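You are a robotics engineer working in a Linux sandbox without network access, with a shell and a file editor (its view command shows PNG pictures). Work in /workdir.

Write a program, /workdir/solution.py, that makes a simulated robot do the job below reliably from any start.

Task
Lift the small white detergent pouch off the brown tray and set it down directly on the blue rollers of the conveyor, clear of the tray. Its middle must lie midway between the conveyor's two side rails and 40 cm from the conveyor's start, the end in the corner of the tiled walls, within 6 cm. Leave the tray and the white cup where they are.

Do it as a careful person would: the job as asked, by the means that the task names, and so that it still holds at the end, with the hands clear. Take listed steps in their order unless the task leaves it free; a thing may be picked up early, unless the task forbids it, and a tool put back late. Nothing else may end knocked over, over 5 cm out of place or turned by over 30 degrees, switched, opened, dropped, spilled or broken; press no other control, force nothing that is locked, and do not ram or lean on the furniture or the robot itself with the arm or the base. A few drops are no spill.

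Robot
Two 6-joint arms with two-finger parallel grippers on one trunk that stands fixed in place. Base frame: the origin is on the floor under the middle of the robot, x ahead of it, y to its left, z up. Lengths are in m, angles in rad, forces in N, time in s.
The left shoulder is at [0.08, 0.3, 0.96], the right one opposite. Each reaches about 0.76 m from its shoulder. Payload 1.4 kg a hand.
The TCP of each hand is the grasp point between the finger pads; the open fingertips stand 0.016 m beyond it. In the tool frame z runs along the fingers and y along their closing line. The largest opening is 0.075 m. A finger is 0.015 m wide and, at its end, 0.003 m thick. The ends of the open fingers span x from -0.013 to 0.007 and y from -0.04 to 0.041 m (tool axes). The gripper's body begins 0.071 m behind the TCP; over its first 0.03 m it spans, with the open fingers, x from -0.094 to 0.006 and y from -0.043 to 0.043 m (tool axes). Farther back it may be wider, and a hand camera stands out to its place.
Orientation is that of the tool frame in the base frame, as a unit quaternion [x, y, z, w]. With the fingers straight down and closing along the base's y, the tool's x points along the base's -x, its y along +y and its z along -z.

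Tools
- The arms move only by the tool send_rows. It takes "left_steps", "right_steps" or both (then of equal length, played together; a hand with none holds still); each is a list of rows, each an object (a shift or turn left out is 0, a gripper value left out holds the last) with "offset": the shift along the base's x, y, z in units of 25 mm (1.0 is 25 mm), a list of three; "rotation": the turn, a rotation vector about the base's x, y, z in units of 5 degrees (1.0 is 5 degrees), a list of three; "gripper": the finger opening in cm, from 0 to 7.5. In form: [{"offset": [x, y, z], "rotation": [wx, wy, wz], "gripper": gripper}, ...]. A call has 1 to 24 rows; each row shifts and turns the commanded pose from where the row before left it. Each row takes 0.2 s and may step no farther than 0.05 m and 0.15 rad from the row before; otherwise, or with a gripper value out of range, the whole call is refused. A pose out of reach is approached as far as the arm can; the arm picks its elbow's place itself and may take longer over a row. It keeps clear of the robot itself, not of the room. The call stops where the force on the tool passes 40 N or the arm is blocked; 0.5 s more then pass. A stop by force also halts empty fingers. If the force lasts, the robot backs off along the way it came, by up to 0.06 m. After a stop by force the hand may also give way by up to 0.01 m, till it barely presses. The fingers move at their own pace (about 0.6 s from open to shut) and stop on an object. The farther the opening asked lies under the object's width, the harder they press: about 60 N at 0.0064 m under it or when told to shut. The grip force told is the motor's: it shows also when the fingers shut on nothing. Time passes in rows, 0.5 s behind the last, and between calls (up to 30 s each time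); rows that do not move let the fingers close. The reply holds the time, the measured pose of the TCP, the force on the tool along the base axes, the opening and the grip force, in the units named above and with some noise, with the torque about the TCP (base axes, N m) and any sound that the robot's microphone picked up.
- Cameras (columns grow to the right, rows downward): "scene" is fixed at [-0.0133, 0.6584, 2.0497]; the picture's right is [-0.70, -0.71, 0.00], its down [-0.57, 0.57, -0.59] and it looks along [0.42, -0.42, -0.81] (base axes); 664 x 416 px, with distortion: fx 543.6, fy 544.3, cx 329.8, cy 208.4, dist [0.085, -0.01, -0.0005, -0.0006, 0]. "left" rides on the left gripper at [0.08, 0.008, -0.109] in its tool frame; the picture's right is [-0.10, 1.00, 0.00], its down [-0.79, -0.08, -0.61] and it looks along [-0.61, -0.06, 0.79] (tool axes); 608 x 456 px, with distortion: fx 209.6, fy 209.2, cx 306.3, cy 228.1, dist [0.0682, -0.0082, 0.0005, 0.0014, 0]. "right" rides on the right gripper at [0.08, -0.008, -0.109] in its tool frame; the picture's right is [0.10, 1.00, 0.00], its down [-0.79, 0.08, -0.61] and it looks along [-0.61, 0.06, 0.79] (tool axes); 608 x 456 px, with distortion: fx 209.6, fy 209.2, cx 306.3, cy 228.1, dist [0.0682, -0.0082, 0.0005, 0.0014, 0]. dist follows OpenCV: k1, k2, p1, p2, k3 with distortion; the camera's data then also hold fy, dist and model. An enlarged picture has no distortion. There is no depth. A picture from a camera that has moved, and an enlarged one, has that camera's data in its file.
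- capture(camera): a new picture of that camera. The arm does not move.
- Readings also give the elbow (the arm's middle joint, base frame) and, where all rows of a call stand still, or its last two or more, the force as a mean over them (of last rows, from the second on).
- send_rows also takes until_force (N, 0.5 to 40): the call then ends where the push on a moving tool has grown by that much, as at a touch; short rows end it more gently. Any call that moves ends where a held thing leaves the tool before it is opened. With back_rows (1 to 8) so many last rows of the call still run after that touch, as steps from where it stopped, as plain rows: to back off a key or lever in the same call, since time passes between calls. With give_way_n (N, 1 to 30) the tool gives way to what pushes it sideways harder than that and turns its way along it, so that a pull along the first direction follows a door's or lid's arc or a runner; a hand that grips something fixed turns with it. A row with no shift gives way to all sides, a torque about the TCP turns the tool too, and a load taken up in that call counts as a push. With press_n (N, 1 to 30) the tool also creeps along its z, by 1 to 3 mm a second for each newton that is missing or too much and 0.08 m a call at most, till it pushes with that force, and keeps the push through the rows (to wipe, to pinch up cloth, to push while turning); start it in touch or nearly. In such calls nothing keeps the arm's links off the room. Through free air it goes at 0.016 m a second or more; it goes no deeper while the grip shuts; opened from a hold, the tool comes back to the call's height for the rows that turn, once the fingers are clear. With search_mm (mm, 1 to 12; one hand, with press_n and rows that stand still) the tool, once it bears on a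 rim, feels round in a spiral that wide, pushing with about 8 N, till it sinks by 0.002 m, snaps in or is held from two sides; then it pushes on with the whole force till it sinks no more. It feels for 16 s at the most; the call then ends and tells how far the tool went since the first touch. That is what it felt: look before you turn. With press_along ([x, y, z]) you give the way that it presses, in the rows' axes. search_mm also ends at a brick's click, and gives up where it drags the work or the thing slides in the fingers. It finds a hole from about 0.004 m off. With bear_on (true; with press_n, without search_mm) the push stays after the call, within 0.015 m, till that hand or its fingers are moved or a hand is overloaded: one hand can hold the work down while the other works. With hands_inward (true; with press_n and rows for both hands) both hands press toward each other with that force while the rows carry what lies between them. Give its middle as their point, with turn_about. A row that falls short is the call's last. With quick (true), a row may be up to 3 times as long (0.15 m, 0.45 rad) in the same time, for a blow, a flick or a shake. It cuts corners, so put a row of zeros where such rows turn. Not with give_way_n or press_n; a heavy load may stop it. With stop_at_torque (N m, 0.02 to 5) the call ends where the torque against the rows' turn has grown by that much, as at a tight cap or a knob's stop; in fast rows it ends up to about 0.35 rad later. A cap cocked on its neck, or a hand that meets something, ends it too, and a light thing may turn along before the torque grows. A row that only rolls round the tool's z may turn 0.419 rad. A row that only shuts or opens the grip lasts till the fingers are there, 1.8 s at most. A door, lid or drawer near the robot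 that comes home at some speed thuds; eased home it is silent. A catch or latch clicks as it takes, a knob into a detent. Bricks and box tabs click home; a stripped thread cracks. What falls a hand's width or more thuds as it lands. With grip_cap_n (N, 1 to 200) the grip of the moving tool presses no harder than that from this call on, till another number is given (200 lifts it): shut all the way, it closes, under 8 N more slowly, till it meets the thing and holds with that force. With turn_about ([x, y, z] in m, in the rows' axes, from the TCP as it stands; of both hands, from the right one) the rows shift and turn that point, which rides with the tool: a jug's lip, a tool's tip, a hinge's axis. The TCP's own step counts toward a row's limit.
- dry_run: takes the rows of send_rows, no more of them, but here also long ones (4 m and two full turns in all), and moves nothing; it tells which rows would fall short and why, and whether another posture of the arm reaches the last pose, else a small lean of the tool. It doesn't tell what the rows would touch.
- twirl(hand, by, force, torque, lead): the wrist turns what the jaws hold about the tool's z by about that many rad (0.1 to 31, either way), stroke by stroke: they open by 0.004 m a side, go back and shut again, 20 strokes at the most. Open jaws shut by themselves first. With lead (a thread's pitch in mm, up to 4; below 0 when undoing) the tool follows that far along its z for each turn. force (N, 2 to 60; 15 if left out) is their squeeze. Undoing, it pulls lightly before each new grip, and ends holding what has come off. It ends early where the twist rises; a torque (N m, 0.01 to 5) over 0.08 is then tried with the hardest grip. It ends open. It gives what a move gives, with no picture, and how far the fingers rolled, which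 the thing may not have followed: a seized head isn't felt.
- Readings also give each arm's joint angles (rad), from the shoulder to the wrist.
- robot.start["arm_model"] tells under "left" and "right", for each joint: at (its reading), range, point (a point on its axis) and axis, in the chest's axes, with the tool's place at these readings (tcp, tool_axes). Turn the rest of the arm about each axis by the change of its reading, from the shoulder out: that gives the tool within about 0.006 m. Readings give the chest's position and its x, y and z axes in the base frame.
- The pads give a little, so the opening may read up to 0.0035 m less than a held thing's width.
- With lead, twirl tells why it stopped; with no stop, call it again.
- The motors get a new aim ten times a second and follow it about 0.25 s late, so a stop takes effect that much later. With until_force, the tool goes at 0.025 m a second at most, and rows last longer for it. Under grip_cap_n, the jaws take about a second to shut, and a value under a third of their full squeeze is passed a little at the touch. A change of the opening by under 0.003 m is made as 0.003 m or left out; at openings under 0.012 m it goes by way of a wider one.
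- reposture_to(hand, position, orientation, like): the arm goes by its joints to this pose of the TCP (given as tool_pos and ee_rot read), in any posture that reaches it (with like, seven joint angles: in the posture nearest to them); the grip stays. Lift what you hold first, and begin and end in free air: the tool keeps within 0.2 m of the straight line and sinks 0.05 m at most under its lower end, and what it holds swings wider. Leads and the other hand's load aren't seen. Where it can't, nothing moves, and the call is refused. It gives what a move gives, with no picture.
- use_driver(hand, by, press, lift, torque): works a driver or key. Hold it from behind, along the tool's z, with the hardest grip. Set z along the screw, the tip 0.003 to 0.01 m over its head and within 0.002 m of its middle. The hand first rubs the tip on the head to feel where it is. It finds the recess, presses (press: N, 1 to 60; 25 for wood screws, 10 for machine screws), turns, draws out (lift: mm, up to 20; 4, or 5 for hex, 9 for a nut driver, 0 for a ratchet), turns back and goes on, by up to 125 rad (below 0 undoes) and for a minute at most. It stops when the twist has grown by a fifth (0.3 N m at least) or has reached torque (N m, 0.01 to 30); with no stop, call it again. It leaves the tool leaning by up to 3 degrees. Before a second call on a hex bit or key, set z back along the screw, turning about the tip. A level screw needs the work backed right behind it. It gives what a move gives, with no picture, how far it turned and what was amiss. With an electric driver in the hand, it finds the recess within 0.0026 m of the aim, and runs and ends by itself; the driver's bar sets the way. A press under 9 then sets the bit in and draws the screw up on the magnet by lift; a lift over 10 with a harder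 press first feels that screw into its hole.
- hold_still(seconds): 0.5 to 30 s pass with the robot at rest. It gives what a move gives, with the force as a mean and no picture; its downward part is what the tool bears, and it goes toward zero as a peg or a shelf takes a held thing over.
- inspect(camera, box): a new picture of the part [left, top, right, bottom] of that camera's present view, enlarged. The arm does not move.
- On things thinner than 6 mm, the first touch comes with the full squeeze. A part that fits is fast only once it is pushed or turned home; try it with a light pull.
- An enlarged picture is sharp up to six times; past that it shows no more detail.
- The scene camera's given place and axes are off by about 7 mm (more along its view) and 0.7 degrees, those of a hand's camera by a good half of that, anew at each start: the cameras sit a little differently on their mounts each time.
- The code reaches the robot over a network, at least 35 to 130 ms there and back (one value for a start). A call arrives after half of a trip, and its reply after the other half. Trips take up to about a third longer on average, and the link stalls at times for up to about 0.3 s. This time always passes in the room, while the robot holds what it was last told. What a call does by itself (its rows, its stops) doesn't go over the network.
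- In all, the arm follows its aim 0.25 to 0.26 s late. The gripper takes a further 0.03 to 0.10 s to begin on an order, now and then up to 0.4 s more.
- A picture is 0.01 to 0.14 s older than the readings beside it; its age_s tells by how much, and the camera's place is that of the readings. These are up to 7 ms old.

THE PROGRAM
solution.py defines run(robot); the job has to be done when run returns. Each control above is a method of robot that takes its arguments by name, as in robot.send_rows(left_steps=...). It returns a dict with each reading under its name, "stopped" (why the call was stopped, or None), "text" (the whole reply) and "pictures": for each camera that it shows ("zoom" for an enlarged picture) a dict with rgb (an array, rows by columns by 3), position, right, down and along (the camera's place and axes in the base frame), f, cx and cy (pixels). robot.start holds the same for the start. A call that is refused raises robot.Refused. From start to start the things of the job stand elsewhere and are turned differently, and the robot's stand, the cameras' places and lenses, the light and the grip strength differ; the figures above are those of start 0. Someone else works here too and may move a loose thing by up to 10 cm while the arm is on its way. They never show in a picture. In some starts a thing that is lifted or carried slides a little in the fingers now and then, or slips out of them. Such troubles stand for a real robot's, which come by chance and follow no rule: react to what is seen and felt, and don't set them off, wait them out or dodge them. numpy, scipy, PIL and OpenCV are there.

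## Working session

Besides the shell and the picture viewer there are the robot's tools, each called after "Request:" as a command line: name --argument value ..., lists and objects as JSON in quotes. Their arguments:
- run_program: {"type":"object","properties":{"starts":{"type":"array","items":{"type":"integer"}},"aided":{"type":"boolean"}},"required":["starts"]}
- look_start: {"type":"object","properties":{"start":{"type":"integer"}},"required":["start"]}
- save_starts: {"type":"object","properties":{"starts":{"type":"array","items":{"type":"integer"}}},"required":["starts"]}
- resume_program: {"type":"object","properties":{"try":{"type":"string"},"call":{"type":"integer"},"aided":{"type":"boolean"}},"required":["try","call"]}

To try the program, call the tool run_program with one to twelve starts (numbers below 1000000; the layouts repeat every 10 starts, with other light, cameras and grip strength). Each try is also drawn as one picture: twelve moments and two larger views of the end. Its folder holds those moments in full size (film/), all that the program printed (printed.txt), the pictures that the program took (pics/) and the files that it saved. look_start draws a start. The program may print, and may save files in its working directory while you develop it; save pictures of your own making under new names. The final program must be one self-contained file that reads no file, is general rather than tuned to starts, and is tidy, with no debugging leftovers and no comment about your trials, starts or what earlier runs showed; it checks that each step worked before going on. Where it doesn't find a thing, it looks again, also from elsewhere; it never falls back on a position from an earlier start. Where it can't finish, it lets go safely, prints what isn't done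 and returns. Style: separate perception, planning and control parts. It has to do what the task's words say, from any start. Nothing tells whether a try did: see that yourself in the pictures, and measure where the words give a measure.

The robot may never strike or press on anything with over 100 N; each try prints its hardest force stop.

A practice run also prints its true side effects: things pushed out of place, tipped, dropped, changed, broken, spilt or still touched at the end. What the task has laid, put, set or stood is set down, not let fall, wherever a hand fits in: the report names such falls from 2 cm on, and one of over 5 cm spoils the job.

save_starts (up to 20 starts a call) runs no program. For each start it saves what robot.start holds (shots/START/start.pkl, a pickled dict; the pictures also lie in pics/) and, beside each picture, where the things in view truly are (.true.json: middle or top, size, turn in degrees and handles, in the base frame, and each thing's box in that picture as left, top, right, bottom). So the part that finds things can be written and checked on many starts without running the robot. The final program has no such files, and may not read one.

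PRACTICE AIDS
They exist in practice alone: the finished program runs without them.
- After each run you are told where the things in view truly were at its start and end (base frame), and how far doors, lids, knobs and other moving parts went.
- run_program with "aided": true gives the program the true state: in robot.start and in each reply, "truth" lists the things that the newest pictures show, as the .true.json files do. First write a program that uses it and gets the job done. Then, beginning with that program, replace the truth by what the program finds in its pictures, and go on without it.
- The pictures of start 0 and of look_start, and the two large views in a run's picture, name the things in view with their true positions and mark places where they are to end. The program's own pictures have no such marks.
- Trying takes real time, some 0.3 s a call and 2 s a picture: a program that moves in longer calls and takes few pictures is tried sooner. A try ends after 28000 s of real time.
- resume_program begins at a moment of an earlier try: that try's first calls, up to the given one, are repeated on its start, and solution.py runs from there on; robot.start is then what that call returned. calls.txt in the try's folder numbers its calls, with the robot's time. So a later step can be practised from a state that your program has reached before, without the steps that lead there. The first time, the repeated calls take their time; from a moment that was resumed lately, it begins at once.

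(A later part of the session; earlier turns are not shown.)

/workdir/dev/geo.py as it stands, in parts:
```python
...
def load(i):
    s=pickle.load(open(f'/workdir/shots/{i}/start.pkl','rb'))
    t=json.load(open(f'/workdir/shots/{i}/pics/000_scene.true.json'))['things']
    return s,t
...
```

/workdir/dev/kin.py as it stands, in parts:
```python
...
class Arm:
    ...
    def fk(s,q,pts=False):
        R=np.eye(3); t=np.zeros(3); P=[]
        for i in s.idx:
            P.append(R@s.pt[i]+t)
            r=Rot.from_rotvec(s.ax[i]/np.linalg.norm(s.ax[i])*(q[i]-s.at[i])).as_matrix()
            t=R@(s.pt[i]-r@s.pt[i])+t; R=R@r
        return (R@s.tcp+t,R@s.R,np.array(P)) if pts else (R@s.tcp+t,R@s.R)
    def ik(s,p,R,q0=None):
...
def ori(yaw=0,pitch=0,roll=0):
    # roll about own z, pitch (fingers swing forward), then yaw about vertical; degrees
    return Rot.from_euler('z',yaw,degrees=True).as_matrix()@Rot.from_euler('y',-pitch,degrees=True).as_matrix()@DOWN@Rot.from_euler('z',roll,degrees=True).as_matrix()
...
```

View /workdir/dev/ROTa.png

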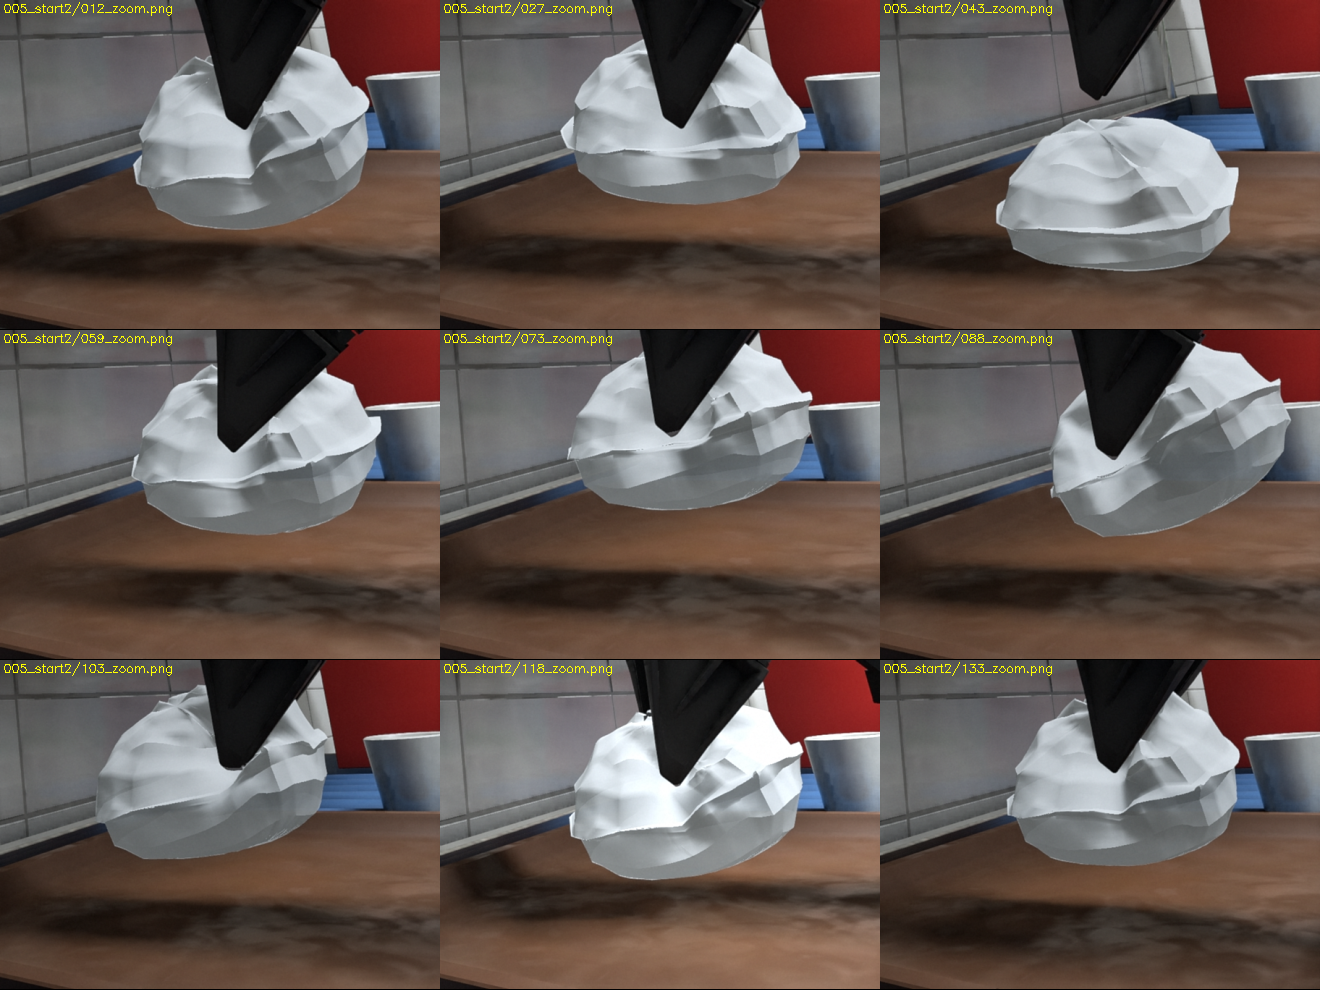

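```bash
cd /workdir; grep -n -A4 "w 0.0479\|w 0.05" runs/005_start2/log.txt | cut -c1-200 | head -8; cat > dev/park.py <<'EOF'
from geo import *
from kin import Arm
A={h:Arm(h) for h in('left','right')}
def segs(h,p,R):
    q,e=A[h].ik(np.array(p),R); t,Rr,P=A[h].fk(q,True)
    return q,e,[(P[1],P[2],.05),(P[2],P[3],.05),(P[3],P[4],.06),(P[5],t-Rr[:,2]*.07-Rr[:,0]*.044,.06),(t,t-Rr[:,2]*.07,.045)]
def hidden(cam,X,S):
    d=X-cam; d/=np.linalg.norm(d,axis=-1,keepdims=True); o=np.zeros(len(X),bool)
    for a,b,r in S:
        for k in np.linspace(0,1,8):
            v=a+(b-a)*k-cam; o|=np.linalg.norm(np.cross(d,v),axis=1)<r
    return o
for x,y,z,yaw,pitch in [(0.306,0.3,0.885,0,0),(0.22,0.3,0.96,0,0),(0.18,0.3,0.96,0,0),(0.24,0.3,0.96,0,20),(0.24,0.3,0.96,0,35),(0.28,0.3,0.96,0,45),(0.22,0.38,0.96,25,20)]:
    S=[];Q=[]
    for h,sg in(('left',1),('right',-1)):
        q,e,s=segs(h,(x,sg*y,z),ori(sg*yaw,pitch)); S+=s
    o=[]
    for i in range(20):
        st,t=load(i); c=[k for k in t if 'start of' in k['name']][0]['top']
        X=np.array([(c[0]+a,c[1]+b,0.88) for a in np.arange(-.17,.16,.02) for b in np.arange(-.55,.3,.02)])
        o.append(hidden(st['pictures']['scene']['position'],X,S).mean())
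    print((x,y,z,yaw,pitch),np.round(q,2),round(e,3),np.round(s[1][0],2),np.round(s[1][1],2),'hidden mean %.3f max %.3f'%(np.mean(o),max(o)))
EOF
cd dev; python3 park.py
```

```text
24:shut right t 42.1 err mm [ 6.   3.1 17.4] deg [ 0.7 -2.5 -0.1] F [-1.7, -0.2, 5.2] w 0.0479 9.5 None
25-lift right t 45.1 err mm [-10.9  -2.  -29.7] deg [-1.3  4.7  0.1] F [0.0, -0.6, -5.5] w 0.0448 9.8 None
26-lift right t 47.9 err mm [-1.3 -2.3 -8.2] deg [-0.5  1.4 -0.1] F [-7.3, -2.5, -3.8] w 0.0228 0.0 stopped in row 1 (right hand): the held thing left the tool; the commanded pose is now the measured 
27-   pouch {'centre': [0.579, -0.162, 0.9], 'corners': [[0.518, -0.2, 0.907], [0.645, -0.186, 0.9], [0.64, -0.126, 0.895], [0.513, -0.136, 0.9]], 'top_z': 0.942}
28-set right t 49.9 err mm [10.   1.8 21.9] deg [ 0.8 -3.4 -0.1] F [3.9, 0.7, 5.9] w 0.0 13.0 None
(0.306, 0.3, 0.885, 0, 0) [0.   0.14 0.   2.06 0.94 1.57 0.  ] 0.0 [ 0.12 -0.3   1.22] [ 0.35 -0.3   1.13] hidden mean 0.156 max 0.274
(0.22, 0.3, 0.96, 0, 0) [ 0.   -0.26  0.    2.13  1.27  1.57  0.  ] 0.0 [ 0.01 -0.3   1.22] [ 0.26 -0.3   1.2 ] hidden mean 0.069 max 0.204
(0.18, 0.3, 0.96, 0, 0) [ 0.   -0.42  0.    2.24  1.33  1.57  0.  ] 0.0 [-0.03 -0.3   1.2 ] [ 0.22 -0.3   1.2 ] hidden mean 0.025 max 0.116
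(0.24, 0.3, 0.96, 0, 20) [ 0.   -0.53  0.    2.29  1.03  1.57  0.  ] 0.0 [-0.05 -0.3   1.19] [ 0.2 -0.3  1.2] hidden mean 0.027 max 0.101
(0.24, 0.3, 0.96, 0, 35) [ 0.   -0.81  0.    2.46  0.88  1.57  0.  ] 0.0 [-0.11 -0.3   1.14] [ 0.14 -0.3   1.18] hidden mean 0.003 max 0.014
(0.28, 0.3, 0.96, 0, 45) [ 0.   -0.81  0.    2.54  0.62  1.57  0.  ] 0.0 [-0.11 -0.3   1.14] [ 0.14 -0.3   1.16] hidden mean 0.007 max 0.025
(0.22, 0.38, 0.96, 25, 20) [-0.47 -0.53  0.    2.29  1.03  1.56 -0.03] 0.0 [-0.04 -0.25  1.19] [ 0.18 -0.36  1.2 ] hidden mean 0.007 max 0.057
```

```bash
cd /workdir; cat > dev/p1_head.py <<'EOF'
"""Move the detergent pouch from its tray onto the rollers of the conveyor.

The pouch is wider than the jaws open, but soft: the open jaws are pressed onto its
top and shut, which pinches it. Lengths are in m and angles in rad, in the base frame.
"""
from dataclasses import dataclass

import cv2
import numpy as np
from scipy import ndimage
from scipy.optimize import least_squares
from scipy.spatial.transform import Rotation

HANDS = ("right", "left")
UP = np.array([0.0, 0.0, 1.0])

# The job.
GOAL_FROM_START = 0.40
GOAL_TOLERANCE = 0.06

# Sizes of the equipment.
ROLLER_TOP = 0.87
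ROLLER_RADIUS = 0.021
ROLLER_LENGTH = 0.33
ROLLER_SPACING = (0.055, 0.085)
FRAME_OVERHANG = 0.045          # from the first roller's axis to the conveyor's start
TRAY_RIM = ROLLER_TOP + 0.02
POUCH_SIZE = np.array([0.133, 0.095, 0.052])
POUCH_MIDDLE = ROLLER_TOP + POUCH_SIZE[2] / 2


def unit(angle):
    """The horizontal direction at this angle from the base's x."""
    return np.array([np.cos(angle), np.sin(angle)])


def heading(vector):
    return np.arctan2(vector[1], vector[0])


def lifted(xy, z):
    """Points of the plan, put at a height."""
    xy = np.asarray(xy, float)
    return np.concatenate([xy, np.full(xy.shape[:-1] + (1,), z)], axis=-1)


# --------------------------------------------------------------------------- kinematics

class ArmModel:
    """Forward and inverse kinematics of one arm."""

    def __init__(self, start, hand):
        model = start["arm_model"][hand]
        chest, origin = np.array(start["chest axes"]), np.array(start["chest position"])
        axes = np.array(model["axis"], float) @ chest
        self.used = np.linalg.norm(axes, axis=1) > 0.5
        self.axes = axes[self.used] / np.linalg.norm(axes[self.used], axis=1, keepdims=True)
        self.points = (np.array(model["point"]) @ chest + origin)[self.used]
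        self.rest = np.array(model["at"])[self.used]
        self.limits = np.array(model["range"])[self.used]
        self.tcp = np.array(model["tcp"]) @ chest + origin
        self.tool = Rotation.from_matrix((np.array(model["tool_axes"]) @ chest).T).as_matrix()
        self.base = self.points[0, :2]

    def forward(self, joints):
        """The TCP, the tool's axes, and each joint's point and axis."""
        turn, shift, points, axes = np.eye(3), np.zeros(3), [], []
        for point, axis, angle in zip(self.points, self.axes, joints - self.rest):
            points.append(turn @ point + shift)
            axes.append(turn @ axis)
            turn = turn @ cv2.Rodrigues(axis * angle)[0]
            shift = points[-1] - turn @ point
        return turn @ self.tcp + shift, turn @ self.tool, np.array(points), np.array(axes)

    def reaches(self, position, tool):
        """Whether the pose is reached with a bent elbow and all joints off their stops."""
        low, high = self.limits[:, 0] + 0.05, self.limits[:, 1] - 0.05
        low[2] += 0.45
        joints = self.rest.copy()
        for _ in range(40):
            tcp, axes_now, points, axes = self.forward(joints)
            turn = cv2.Rodrigues(tool @ axes_now.T)[0].ravel()
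            error = np.concatenate([position - tcp, 0.2 * turn])
            if np.linalg.norm(error) < 0.002:
                return True
            jacobian = np.hstack([np.cross(axes, tcp - points), 0.2 * axes]).T
            step = np.linalg.solve(jacobian.T @ jacobian + 1e-4 * np.eye(6), jacobian.T @ error)
            joints = np.clip(joints + step * min(1.0, 0.4 / np.abs(step).max()), low, high)
        return False

    def balls(self, readings):
        """Balls (middle, radius) that cover the arm and its hand."""
        tcp, tool, points, _ = self.forward(np.array(readings)[self.used])
        palm = tcp + tool @ [-0.044, 0.0, -0.085]
        links = [(points[1], points[2], 0.05), (points[2], points[3], 0.05),
                 (points[3], palm, 0.06), (palm, tcp, 0.045)]
        return [(a + share * (b - a), radius)
                for a, b, radius in links for share in np.linspace(0.0, 1.0, 7)]


EOF
cat > dev/p2_perc.py <<'EOF'
# --------------------------------------------------------------------------- perception

CELL = 0.0025
PLAN_CORNER = np.array([0.2, -0.9])
PLAN = PLAN_CORNER + CELL * np.stack(np.mgrid[0:320, 0:720], axis=-1)


def disc(diameter):
    size = int(diameter / CELL) | 1
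    return cv2.getStructuringElement(cv2.MORPH_ELLIPSE, (size, size))


def opened(mask, diameter):
    return cv2.morphologyEx(mask.astype(np.uint8), cv2.MORPH_OPEN, disc(diameter)) > 0


def grown(mask, distance):
    return cv2.dilate(mask.astype(np.uint8), disc(2 * distance)) > 0


class TopView:
    """A picture laid out on the horizontal plane at height z, cell by cell of PLAN."""

    def __init__(self, picture, z, balls):
        self.eye, self.z = np.array(picture["position"]), z
        rays = lifted(PLAN, z) - self.eye
        rays /= np.linalg.norm(rays, axis=-1, keepdims=True)
        depth = np.maximum(rays @ picture["along"], 1e-3)
        x, y = rays @ picture["right"] / depth, rays @ picture["down"] / depth
        k1, k2, p1, p2, k3 = picture.get("dist", np.zeros(5))
        r2 = np.minimum(x * x + y * y, 4.0)
        radial = 1 + r2 * (k1 + r2 * (k2 + r2 * k3))
        column = picture["cx"] + picture["f"] * (x * radial + 2 * p1 * x * y + p2 * (r2 + 2 * x * x))
        row = picture["cy"] + picture.get("fy", picture["f"]) * (
            y * radial + 2 * p2 * x * y + p1 * (r2 + 2 * y * y))
        height, width = picture["rgb"].shape[:2]
        self.seen = (r2 < 4.0) & (column > 1) & (column < width - 2) & (row > 1) & (row < height - 2)
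        for middle, radius in balls:
            towards = middle - self.eye
            self.seen &= rays @ towards < np.sqrt(max(towards @ towards - radius ** 2, 0.0))
        smooth = cv2.GaussianBlur(np.ascontiguousarray(picture["rgb"]), (0, 0), 0.6)
        rgb = cv2.remap(smooth, column.astype(np.float32), row.astype(np.float32), cv2.INTER_LINEAR)
        red, green, blue = np.moveaxis(rgb.astype(float), -1, 0)
        self.brightness = rgb.max(axis=-1).astype(float)
        self.saturation = np.ptp(rgb, axis=-1) / (self.brightness + 8.0)
        self.blue = self.seen & (blue > green) & (green > red) & (self.saturation > 0.33)
        self.brown = self.seen & (red > 1.15 * green) & (green > blue) & (self.saturation > 0.3)
        self.blueness = np.where(self.blue, blue - red, 0.0)


@dataclass
class Conveyor:
    start: np.ndarray       # midway between the rails, at the start
    along: np.ndarray       # the direction from the start to the other end

    def coordinates(self, xy):
        """The distance from the start, and that from the middle line."""
        relative = np.asarray(xy) - self.start
        return relative @ self.along, relative @ [-self.along[1], self.along[0]]

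    def between_rails(self, margin=0.0):
        distance, aside = self.coordinates(PLAN)
        return (distance > 0) & (np.abs(aside) < ROLLER_LENGTH / 2 + margin)

    @property
    def goal(self):
        return self.start + GOAL_FROM_START * self.along


@dataclass
class Pouch:
    middle: np.ndarray
    yaw: float              # of its long side
    score: float            # 0 to 1: how well its outline was matched


def stripe_direction(view):
    """The direction in which the blue rollers repeat, to the robot's right; or None."""
    size = 1536
    spectrum = np.abs(np.fft.rfft2(view.blueness[::2, ::2], (size, size)))
    fx, fy = np.meshgrid(np.fft.fftfreq(size, 2 * CELL), np.fft.rfftfreq(size, 2 * CELL), indexing="ij")
    frequency = np.hypot(fx, fy)
    spectrum[(frequency > 1 / ROLLER_SPACING[0]) | (frequency < 1 / ROLLER_SPACING[1])] = 0
    peak = np.unravel_index(spectrum.argmax(), spectrum.shape)
    if spectrum[peak] == 0:
        return None
    return -np.array([fx[peak], fy[peak]]) / frequency[peak]


def find_conveyor(view):
    """The conveyor, or None. Facing its wall, the end in the corner is the left one."""
    along = stripe_direction(view)
    if along is None:
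        return None
    across = np.array([-along[1], along[0]])
    distances, asides = np.arange(-0.9, 0.9, CELL), np.arange(0.1, 1.1, CELL)
    cells = (distances[:, None, None] * along + asides[:, None] * across - PLAN_CORNER) / CELL
    blueness, seen = (ndimage.map_coordinates(layer.astype(float), np.moveaxis(cells, -1, 0), order=0)
                      for layer in (view.blueness, view.seen))

    # The rollers span from rail to rail; their reflection in the back rail is much dimmer.
    brightest = ndimage.uniform_filter1d(np.sort(blueness, axis=0)[-40:].mean(axis=0), 3)
    length = int(ROLLER_LENGTH / CELL)
    middle = ndimage.uniform_filter1d(brightest, length, mode="constant").argmax()
    runs, _ = ndimage.label(brightest > 0.55 * np.median(brightest[max(middle - length // 2, 0):][:length]))
    span = np.flatnonzero(runs == runs[middle])
    if runs[middle] == 0 or abs(len(span) * CELL - ROLLER_LENGTH) > 0.05:
        return None

    # The first roller's outer edge counts only if the stretch before it is in view.
    inner = span[len(span) // 8:-len(span) // 8]
    in_view = seen[:, inner].sum(axis=1)
    blue_share = (blueness[:, inner] > 0.25 * brightest[middle]).sum(axis=1) / np.maximum(in_view, 15)
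    rollers = np.flatnonzero(ndimage.binary_opening(blue_share > 0.5, np.ones(6)))
    if len(rollers) == 0:
        return None
    before = in_view[max(rollers[0] - int(0.05 / CELL), 0):rollers[0]]
    if len(before) == 0 or before.min() < 15:
        return None
    edge = distances[rollers[0]] - CELL / 2
    run, rise = edge - view.eye[:2] @ along, view.eye[2] - view.z
    first_axis = edge + (ROLLER_RADIUS * np.hypot(run, rise) + (view.z - ROLLER_TOP + ROLLER_RADIUS) * run) / rise
    return Conveyor((first_axis - FRAME_OVERHANG) * along + asides[span].mean() * across, along)


def find_tray(view, conveyor):
    """The corners of the tray's outline, or None."""
    labels, count = ndimage.label(opened(view.brown & conveyor.between_rails(0.02), 0.015))
    if count == 0:
        return None
    areas = np.bincount(labels.ravel())[1:] * CELL ** 2
    if areas.max() < 0.015:
        return None
    return cv2.convexHull(PLAN[labels == areas.argmax() + 1].astype(np.float32))


def distance_from_tray(tray, xy):
    """Negative over the tray."""
    return -cv2.pointPolygonTest(tray, (float(xy[0]), float(xy[1])), True)


def pillow_points():
    """Points on a rounded box of half size 1, which stands for the pouch."""
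    around, up = np.meshgrid(np.linspace(0, 2 * np.pi, 32, endpoint=False), np.linspace(-1.4, 1.4, 9))
    power = lambda value, exponent: np.sign(value) * np.abs(value) ** exponent
    girth = power(np.cos(up), 0.7)
    return np.stack([girth * power(np.cos(around), 0.55), girth * power(np.sin(around), 0.55),
                     power(np.sin(up), 0.7)], axis=-1).reshape(-1, 3)


PILLOW = pillow_points()
NORMALS = unit(np.linspace(0, 2 * np.pi, 48, endpoint=False))


def outside_outline(view, shape, xy):
    """How far points lie outside the outline that a pouch of this shape has in the view."""
    x, y, yaw, length, width = shape
    body = Rotation.from_rotvec(yaw * UP).apply(PILLOW * [length / 2, width / 2, POUCH_SIZE[2] / 2])
    rays = body + [x, y, POUCH_MIDDLE] - view.eye
    shadow = view.eye[:2] + rays[:, :2] * (view.z - view.eye[2]) / rays[:, 2:]
    return (xy @ NORMALS - (shadow @ NORMALS).max(axis=0)).max(axis=-1)


def fit_pouch(view, core):
    """Fit the pouch to the white patch around core, by its edges against tray and rollers."""
    level = np.median(view.brightness[core])
    white = view.seen & (view.saturation < 0.27) & (view.brightness > 0.42 * level)
    patch = ndimage.binary_propagation(core, mask=opened(white, 0.035) & grown(core, 0.04))
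    ground = view.blue | view.brown | (view.seen & (view.brightness < 0.3 * level))
    edge = PLAN[patch & ~ndimage.binary_erosion(patch) & grown(ground, 0.006)]
    if len(edge) < 40:
        return None

    def misfit(shape):
        return np.concatenate([outside_outline(view, shape, edge), 2.0 * (shape[3:] - POUCH_SIZE[:2])])

    middle = PLAN[core].mean(axis=0)
    fits = [least_squares(misfit, [*middle, yaw, *POUCH_SIZE[:2]], loss="soft_l1", f_scale=0.003,
                          x_scale=[0.01, 0.01, 0.2, 0.01, 0.01], max_nfev=30)
            for yaw in (0.0, np.pi / 3, -np.pi / 3)]
    shape = min(fits, key=lambda fit: fit.cost).x
    matched = edge[np.abs(outside_outline(view, shape, edge)) < 0.007] - shape[:2]
    sectors = np.unique(np.floor(heading(matched.T) / np.pi * 12))
    near = grown(core, 0.1) & view.seen
    inside = outside_outline(view, shape, PLAN[near]) < -0.005
    filled = white[near][inside].mean() if inside.any() else 0.0
    sized = np.abs(shape[3:] / POUCH_SIZE[:2] - 1).max() < 0.25
    return Pouch(shape[:2], shape[2], sized * len(sectors) / 24 * filled ** 3)


def find_pouch(view, conveyor):
    """The white thing between the rails that best has the pouch's outline, or None."""
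    pale = view.seen & (view.saturation < 0.25) & conveyor.between_rails(0.01)
    solid = opened(pale, 0.045)
    if not solid.any():
        return None
    level = cv2.erode(np.where(pale, view.brightness, 0.0), disc(0.03))
    labels, count = ndimage.label(opened(pale & (view.brightness > 0.68 * level.max()), 0.04))
    found = [fit_pouch(view, labels == label) for label in range(1, count + 1)]
    found = [pouch for pouch in found if pouch is not None and pouch.score > 0.45]
    return max(found, key=lambda pouch: pouch.score, default=None)


EOF
cat > dev/t1.py <<'EOF'
import sys,time,pickle,json
exec(open('/workdir/dev/p1_head.py').read()+open('/workdir/dev/p2_perc.py').read())
E=[]
for i in map(int,sys.argv[1:]) if len(sys.argv)>1 else range(20):
    s=pickle.load(open(f'/workdir/shots/{i}/start.pkl','rb')); t=json.load(open(f'/workdir/shots/{i}/pics/000_scene.true.json'))['things']
    c=[x for x in t if 'start of' in x['name']][0]['top']; G=np.array([c[0]-.01,c[1]-.1]); P=np.array([c[0]-.005,c[1]-.371])
    t0=time.time()
    balls=sum((ArmModel(s,h).balls(s[h+'_joint angles']) for h in HANDS),[])
    v=TopView(s['pictures']['scene'],ROLLER_TOP,balls); cv=find_conveyor(v)
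    if cv is None: print(i,'no conveyor'); continue
    v=TopView(s['pictures']['scene'],TRAY_RIM,balls); p=find_pouch(v,cv); tr=find_tray(v,cv)
    print(i,'goal err',np.round((cv.goal-G)*1000),'ang %.1f'%np.degrees(heading(cv.along)),'pouch',p and (np.round((p.middle-P)*1000),round(np.degrees(p.yaw)),round(p.score,2),'rel',np.round((cv.goal-G-p.middle+P)*1000)),'tray %.3f'%distance_from_tray(tr,cv.goal),'%.1fs'%(time.time()-t0))
EOF
python3 dev/t1.py | sed 's/np.float64//g;s/array//g'
```

```text
0 goal err [0. 2.] ang -89.5 pouch (([-8., 16.]), 2, (1.0), 'rel', ([  8., -14.])) tray 0.117 0.2s
1 goal err [13.  6.] ang -89.0 pouch (([ 5., 10.]), -1, (1.0), 'rel', ([ 8., -4.])) tray 0.126 0.2s
2 goal err [  8. -20.] ang -89.5 pouch (([-1., -7.]), -1, (1.0), 'rel', ([  9., -13.])) tray 0.117 0.2s
3 goal err [ 11. -22.] ang -89.0 pouch (([ -1., -11.]), -1, (0.46), 'rel', ([ 12., -11.])) tray 0.116 0.2s
4 goal err [  1. -23.] ang -89.5 pouch (([-9., -8.]), 0, (0.58), 'rel', ([ 10., -16.])) tray 0.114 0.2s
5 goal err [ 16. -24.] ang -90.0 pouch None tray 0.118 0.2s
6 goal err [ 22. -15.] ang -88.5 pouch None tray 0.119 0.2s
7 goal err [9. 0.] ang -89.5 pouch (([ 4., -1.]), 4, (0.65), 'rel', ([5., 1.])) tray 0.124 0.2s
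8 goal err [ 8. -6.] ang -90.0 pouch (([-5., -3.]), -2, (0.88), 'rel', ([13., -3.])) tray 0.124 0.2s
9 goal err [24.  7.] ang -89.0 pouch (([7., 9.]), -1, (0.62), 'rel', ([17., -2.])) tray 0.127 0.2s
10 goal err [ 12. -33.] ang -88.5 pouch (([ 15., -13.]), -1, (0.71), 'rel', ([ -3., -20.])) tray 0.109 0.2s
11 goal err [-6. -8.] ang -90.0 pouch (([-17.,   6.]), 2, (1.0), 'rel', ([ 11., -13.])) tray 0.113 0.2s
12 goal err [  3. -15.] ang -90.5 pouch (([-17.,  -3.]), 1, (1.0), 'rel', ([ 20., -12.])) tray 0.113 0.2s
13 goal err [9. 3.] ang -89.0 pouch (([-2.,  8.]), -1, (0.88), 'rel', ([11., -5.])) tray 0.126 0.2s
14 goal err [10.  7.] ang -89.0 pouch (([-4.,  7.]), -1, (0.62), 'rel', ([14.,  0.])) tray 0.127 0.2s
15 goal err [ 4. -4.] ang -87.5 pouch (([-7., 11.]), 1, (0.58), 'rel', ([ 11., -15.])) tray 0.106 0.2s
16 goal err [ 2. 43.] ang -88.4 pouch (([ 6., 30.]), 0, (0.7), 'rel', ([-4., 14.])) tray 0.140 0.2s
17 goal err [  6. -37.] ang -90.0 pouch (([  8., -15.]), 1, (0.74), 'rel', ([ -2., -22.])) tray 0.111 0.2s
18 goal err [  3. -18.] ang -90.0 pouch (([-5., -2.]), -1, (1.0), 'rel', ([  7., -17.])) tray 0.114 0.2s
19 goal err [ 24. -10.] ang -88.5 pouch None tray 0.123 0.2s
```

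```bash
cd /workdir; python3 - <<'EOF'
s=open('dev/p2_perc.py').read()
a=s.index('def stripe_direction'); b=s.index('def find_conveyor')
s=s[:a]+'''def stripe_frequency(view):
    """Rollers per metre in the view, as a vector that points to the robot's right; or None."""
    size = 1536
    power = np.abs(np.fft.rfft2(view.blueness[::2, ::2], (size, size))) ** 2
    waves = np.stack(np.meshgrid(np.fft.fftfreq(size, 2 * CELL), np.fft.rfftfreq(size, 2 * CELL),
                                 indexing="ij"), axis=-1)
    power[np.abs(np.linalg.norm(waves, axis=-1) * ROLLER_SPACING - 1) > 0.2] = 0
    if power.max() == 0:
        return None
    labels, _ = ndimage.label(power > 0.8 * power.max())
    peak = labels == labels.flat[power.argmax()]
    peak |= np.linalg.norm(waves - waves.reshape(-1, 2)[power.argmax()], axis=-1) < 0.7
    return -np.average(waves[peak], axis=0, weights=power[peak] ** 3)


'''+s[b:]
s=s.replace('''    along = stripe_direction(view)
    if along is None:
        return None
''','''    frequency = stripe_frequency(view)
    if frequency is None:
        return None
    along = frequency / np.linalg.norm(frequency)
''')
s=s.replace("asides[span].mean() * across, along)","asides[span].mean() * across, along,\n                    np.linalg.norm(frequency) * ROLLER_SPACING)")
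s=s.replace("to the other end\n","to the other end\n    scale: float            # true length per length in the view, along the conveyor\n")
s=s.replace("self.start + GOAL_FROM_START * self.along","self.start + GOAL_FROM_START / self.scale * self.along")
open('dev/p2_perc.py','w').write(s)
s=open('dev/p1_head.py').read().replace("ROLLER_SPACING = (0.055, 0.085)","ROLLER_SPACING = 0.068").replace("FRAME_OVERHANG = 0.045 ","FRAME_OVERHANG = 0.05  ")
open('dev/p1_head.py','w').write(s)
s=open('dev/t1.py').read().replace("np.round((cv.goal-G-p.middle+P)*1000)","np.round(((cv.goal-p.middle)*[1,cv.scale]-G+P)*1000)").replace("'ang %.1f'%np.degrees(heading(cv.along))","'ang %.1f sc %.3f'%(np.degrees(heading(cv.along)),cv.scale)")
open('dev/t1.py','w').write(s)
EOF
python3 dev/t1.py | sed 's/np.float64//g;s/array//g'
```

```text
0 goal err [-0. 16.] ang -89.5 sc 1.020 pouch (([-8., 16.]), 2, (1.0), 'rel', ([8., 5.])) tray 0.130 0.3s
1 goal err [13. 10.] ang -88.9 sc 1.004 pouch (([ 5., 10.]), -1, (1.0), 'rel', ([7., 1.])) tray 0.130 0.2s
2 goal err [ 8. -8.] ang -89.5 sc 1.018 pouch (([-1., -7.]), -1, (1.0), 'rel', ([9., 4.])) tray 0.129 0.2s
3 goal err [ 10. -12.] ang -88.8 sc 1.017 pouch (([ -1., -11.]), -1, (0.46), 'rel', ([11.,  4.])) tray 0.127 0.2s
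4 goal err [ 1. -9.] ang -89.5 sc 1.026 pouch (([-9., -8.]), 0, (0.58), 'rel', ([10.,  6.])) tray 0.129 0.2s
5 goal err [ 16. -16.] ang -90.0 sc 1.010 pouch None tray 0.127 0.2s
6 goal err [22. -9.] ang -88.5 sc 1.004 pouch None tray 0.125 0.2s
7 goal err [9. 1.] ang -89.3 sc 0.991 pouch (([ 4., -1.]), 4, (0.65), 'rel', ([ 5., -1.])) tray 0.125 0.2s
8 goal err [8. 1.] ang -90.0 sc 1.006 pouch (([-5., -3.]), -2, (0.88), 'rel', ([13.,  6.])) tray 0.131 0.2s
9 goal err [22. 16.] ang -89.0 sc 1.011 pouch (([7., 9.]), -1, (0.62), 'rel', ([16.,  9.])) tray 0.136 0.2s
10 goal err [ 11. -17.] ang -88.6 sc 1.022 pouch (([ 15., -13.]), -1, (0.71), 'rel', ([-3.,  2.])) tray 0.124 0.2s
11 goal err [-6.  3.] ang -90.0 sc 1.015 pouch (([-17.,   6.]), 2, (1.0), 'rel', ([11.,  2.])) tray 0.124 0.2s
12 goal err [ 4. -8.] ang -90.7 sc 1.010 pouch (([-17.,  -3.]), 1, (1.0), 'rel', ([21., -3.])) tray 0.120 0.2s
13 goal err [ 9. 13.] ang -88.9 sc 1.016 pouch (([-2.,  8.]), -1, (0.88), 'rel', ([10.,  9.])) tray 0.135 0.2s
14 goal err [10. 12.] ang -89.0 sc 1.001 pouch (([-4.,  7.]), -1, (0.62), 'rel', ([14.,  6.])) tray 0.132 0.2s
15 goal err [4. 2.] ang -87.4 sc 1.003 pouch (([-7., 11.]), 1, (0.58), 'rel', ([11., -8.])) tray 0.112 0.2s
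16 goal err [ 2. 40.] ang -88.4 sc 0.977 pouch (([ 6., 30.]), 0, (0.7), 'rel', ([-4.,  4.])) tray 0.137 0.2s
17 goal err [  6. -23.] ang -90.1 sc 1.025 pouch (([  8., -15.]), 1, (0.74), 'rel', ([-2., -2.])) tray 0.125 0.2s
18 goal err [ 2. -3.] ang -90.0 sc 1.026 pouch (([-5., -2.]), -1, (1.0), 'rel', ([7., 6.])) tray 0.129 0.2s
19 goal err [25. -8.] ang -88.3 sc 0.994 pouch None tray 0.124 0.3s
```

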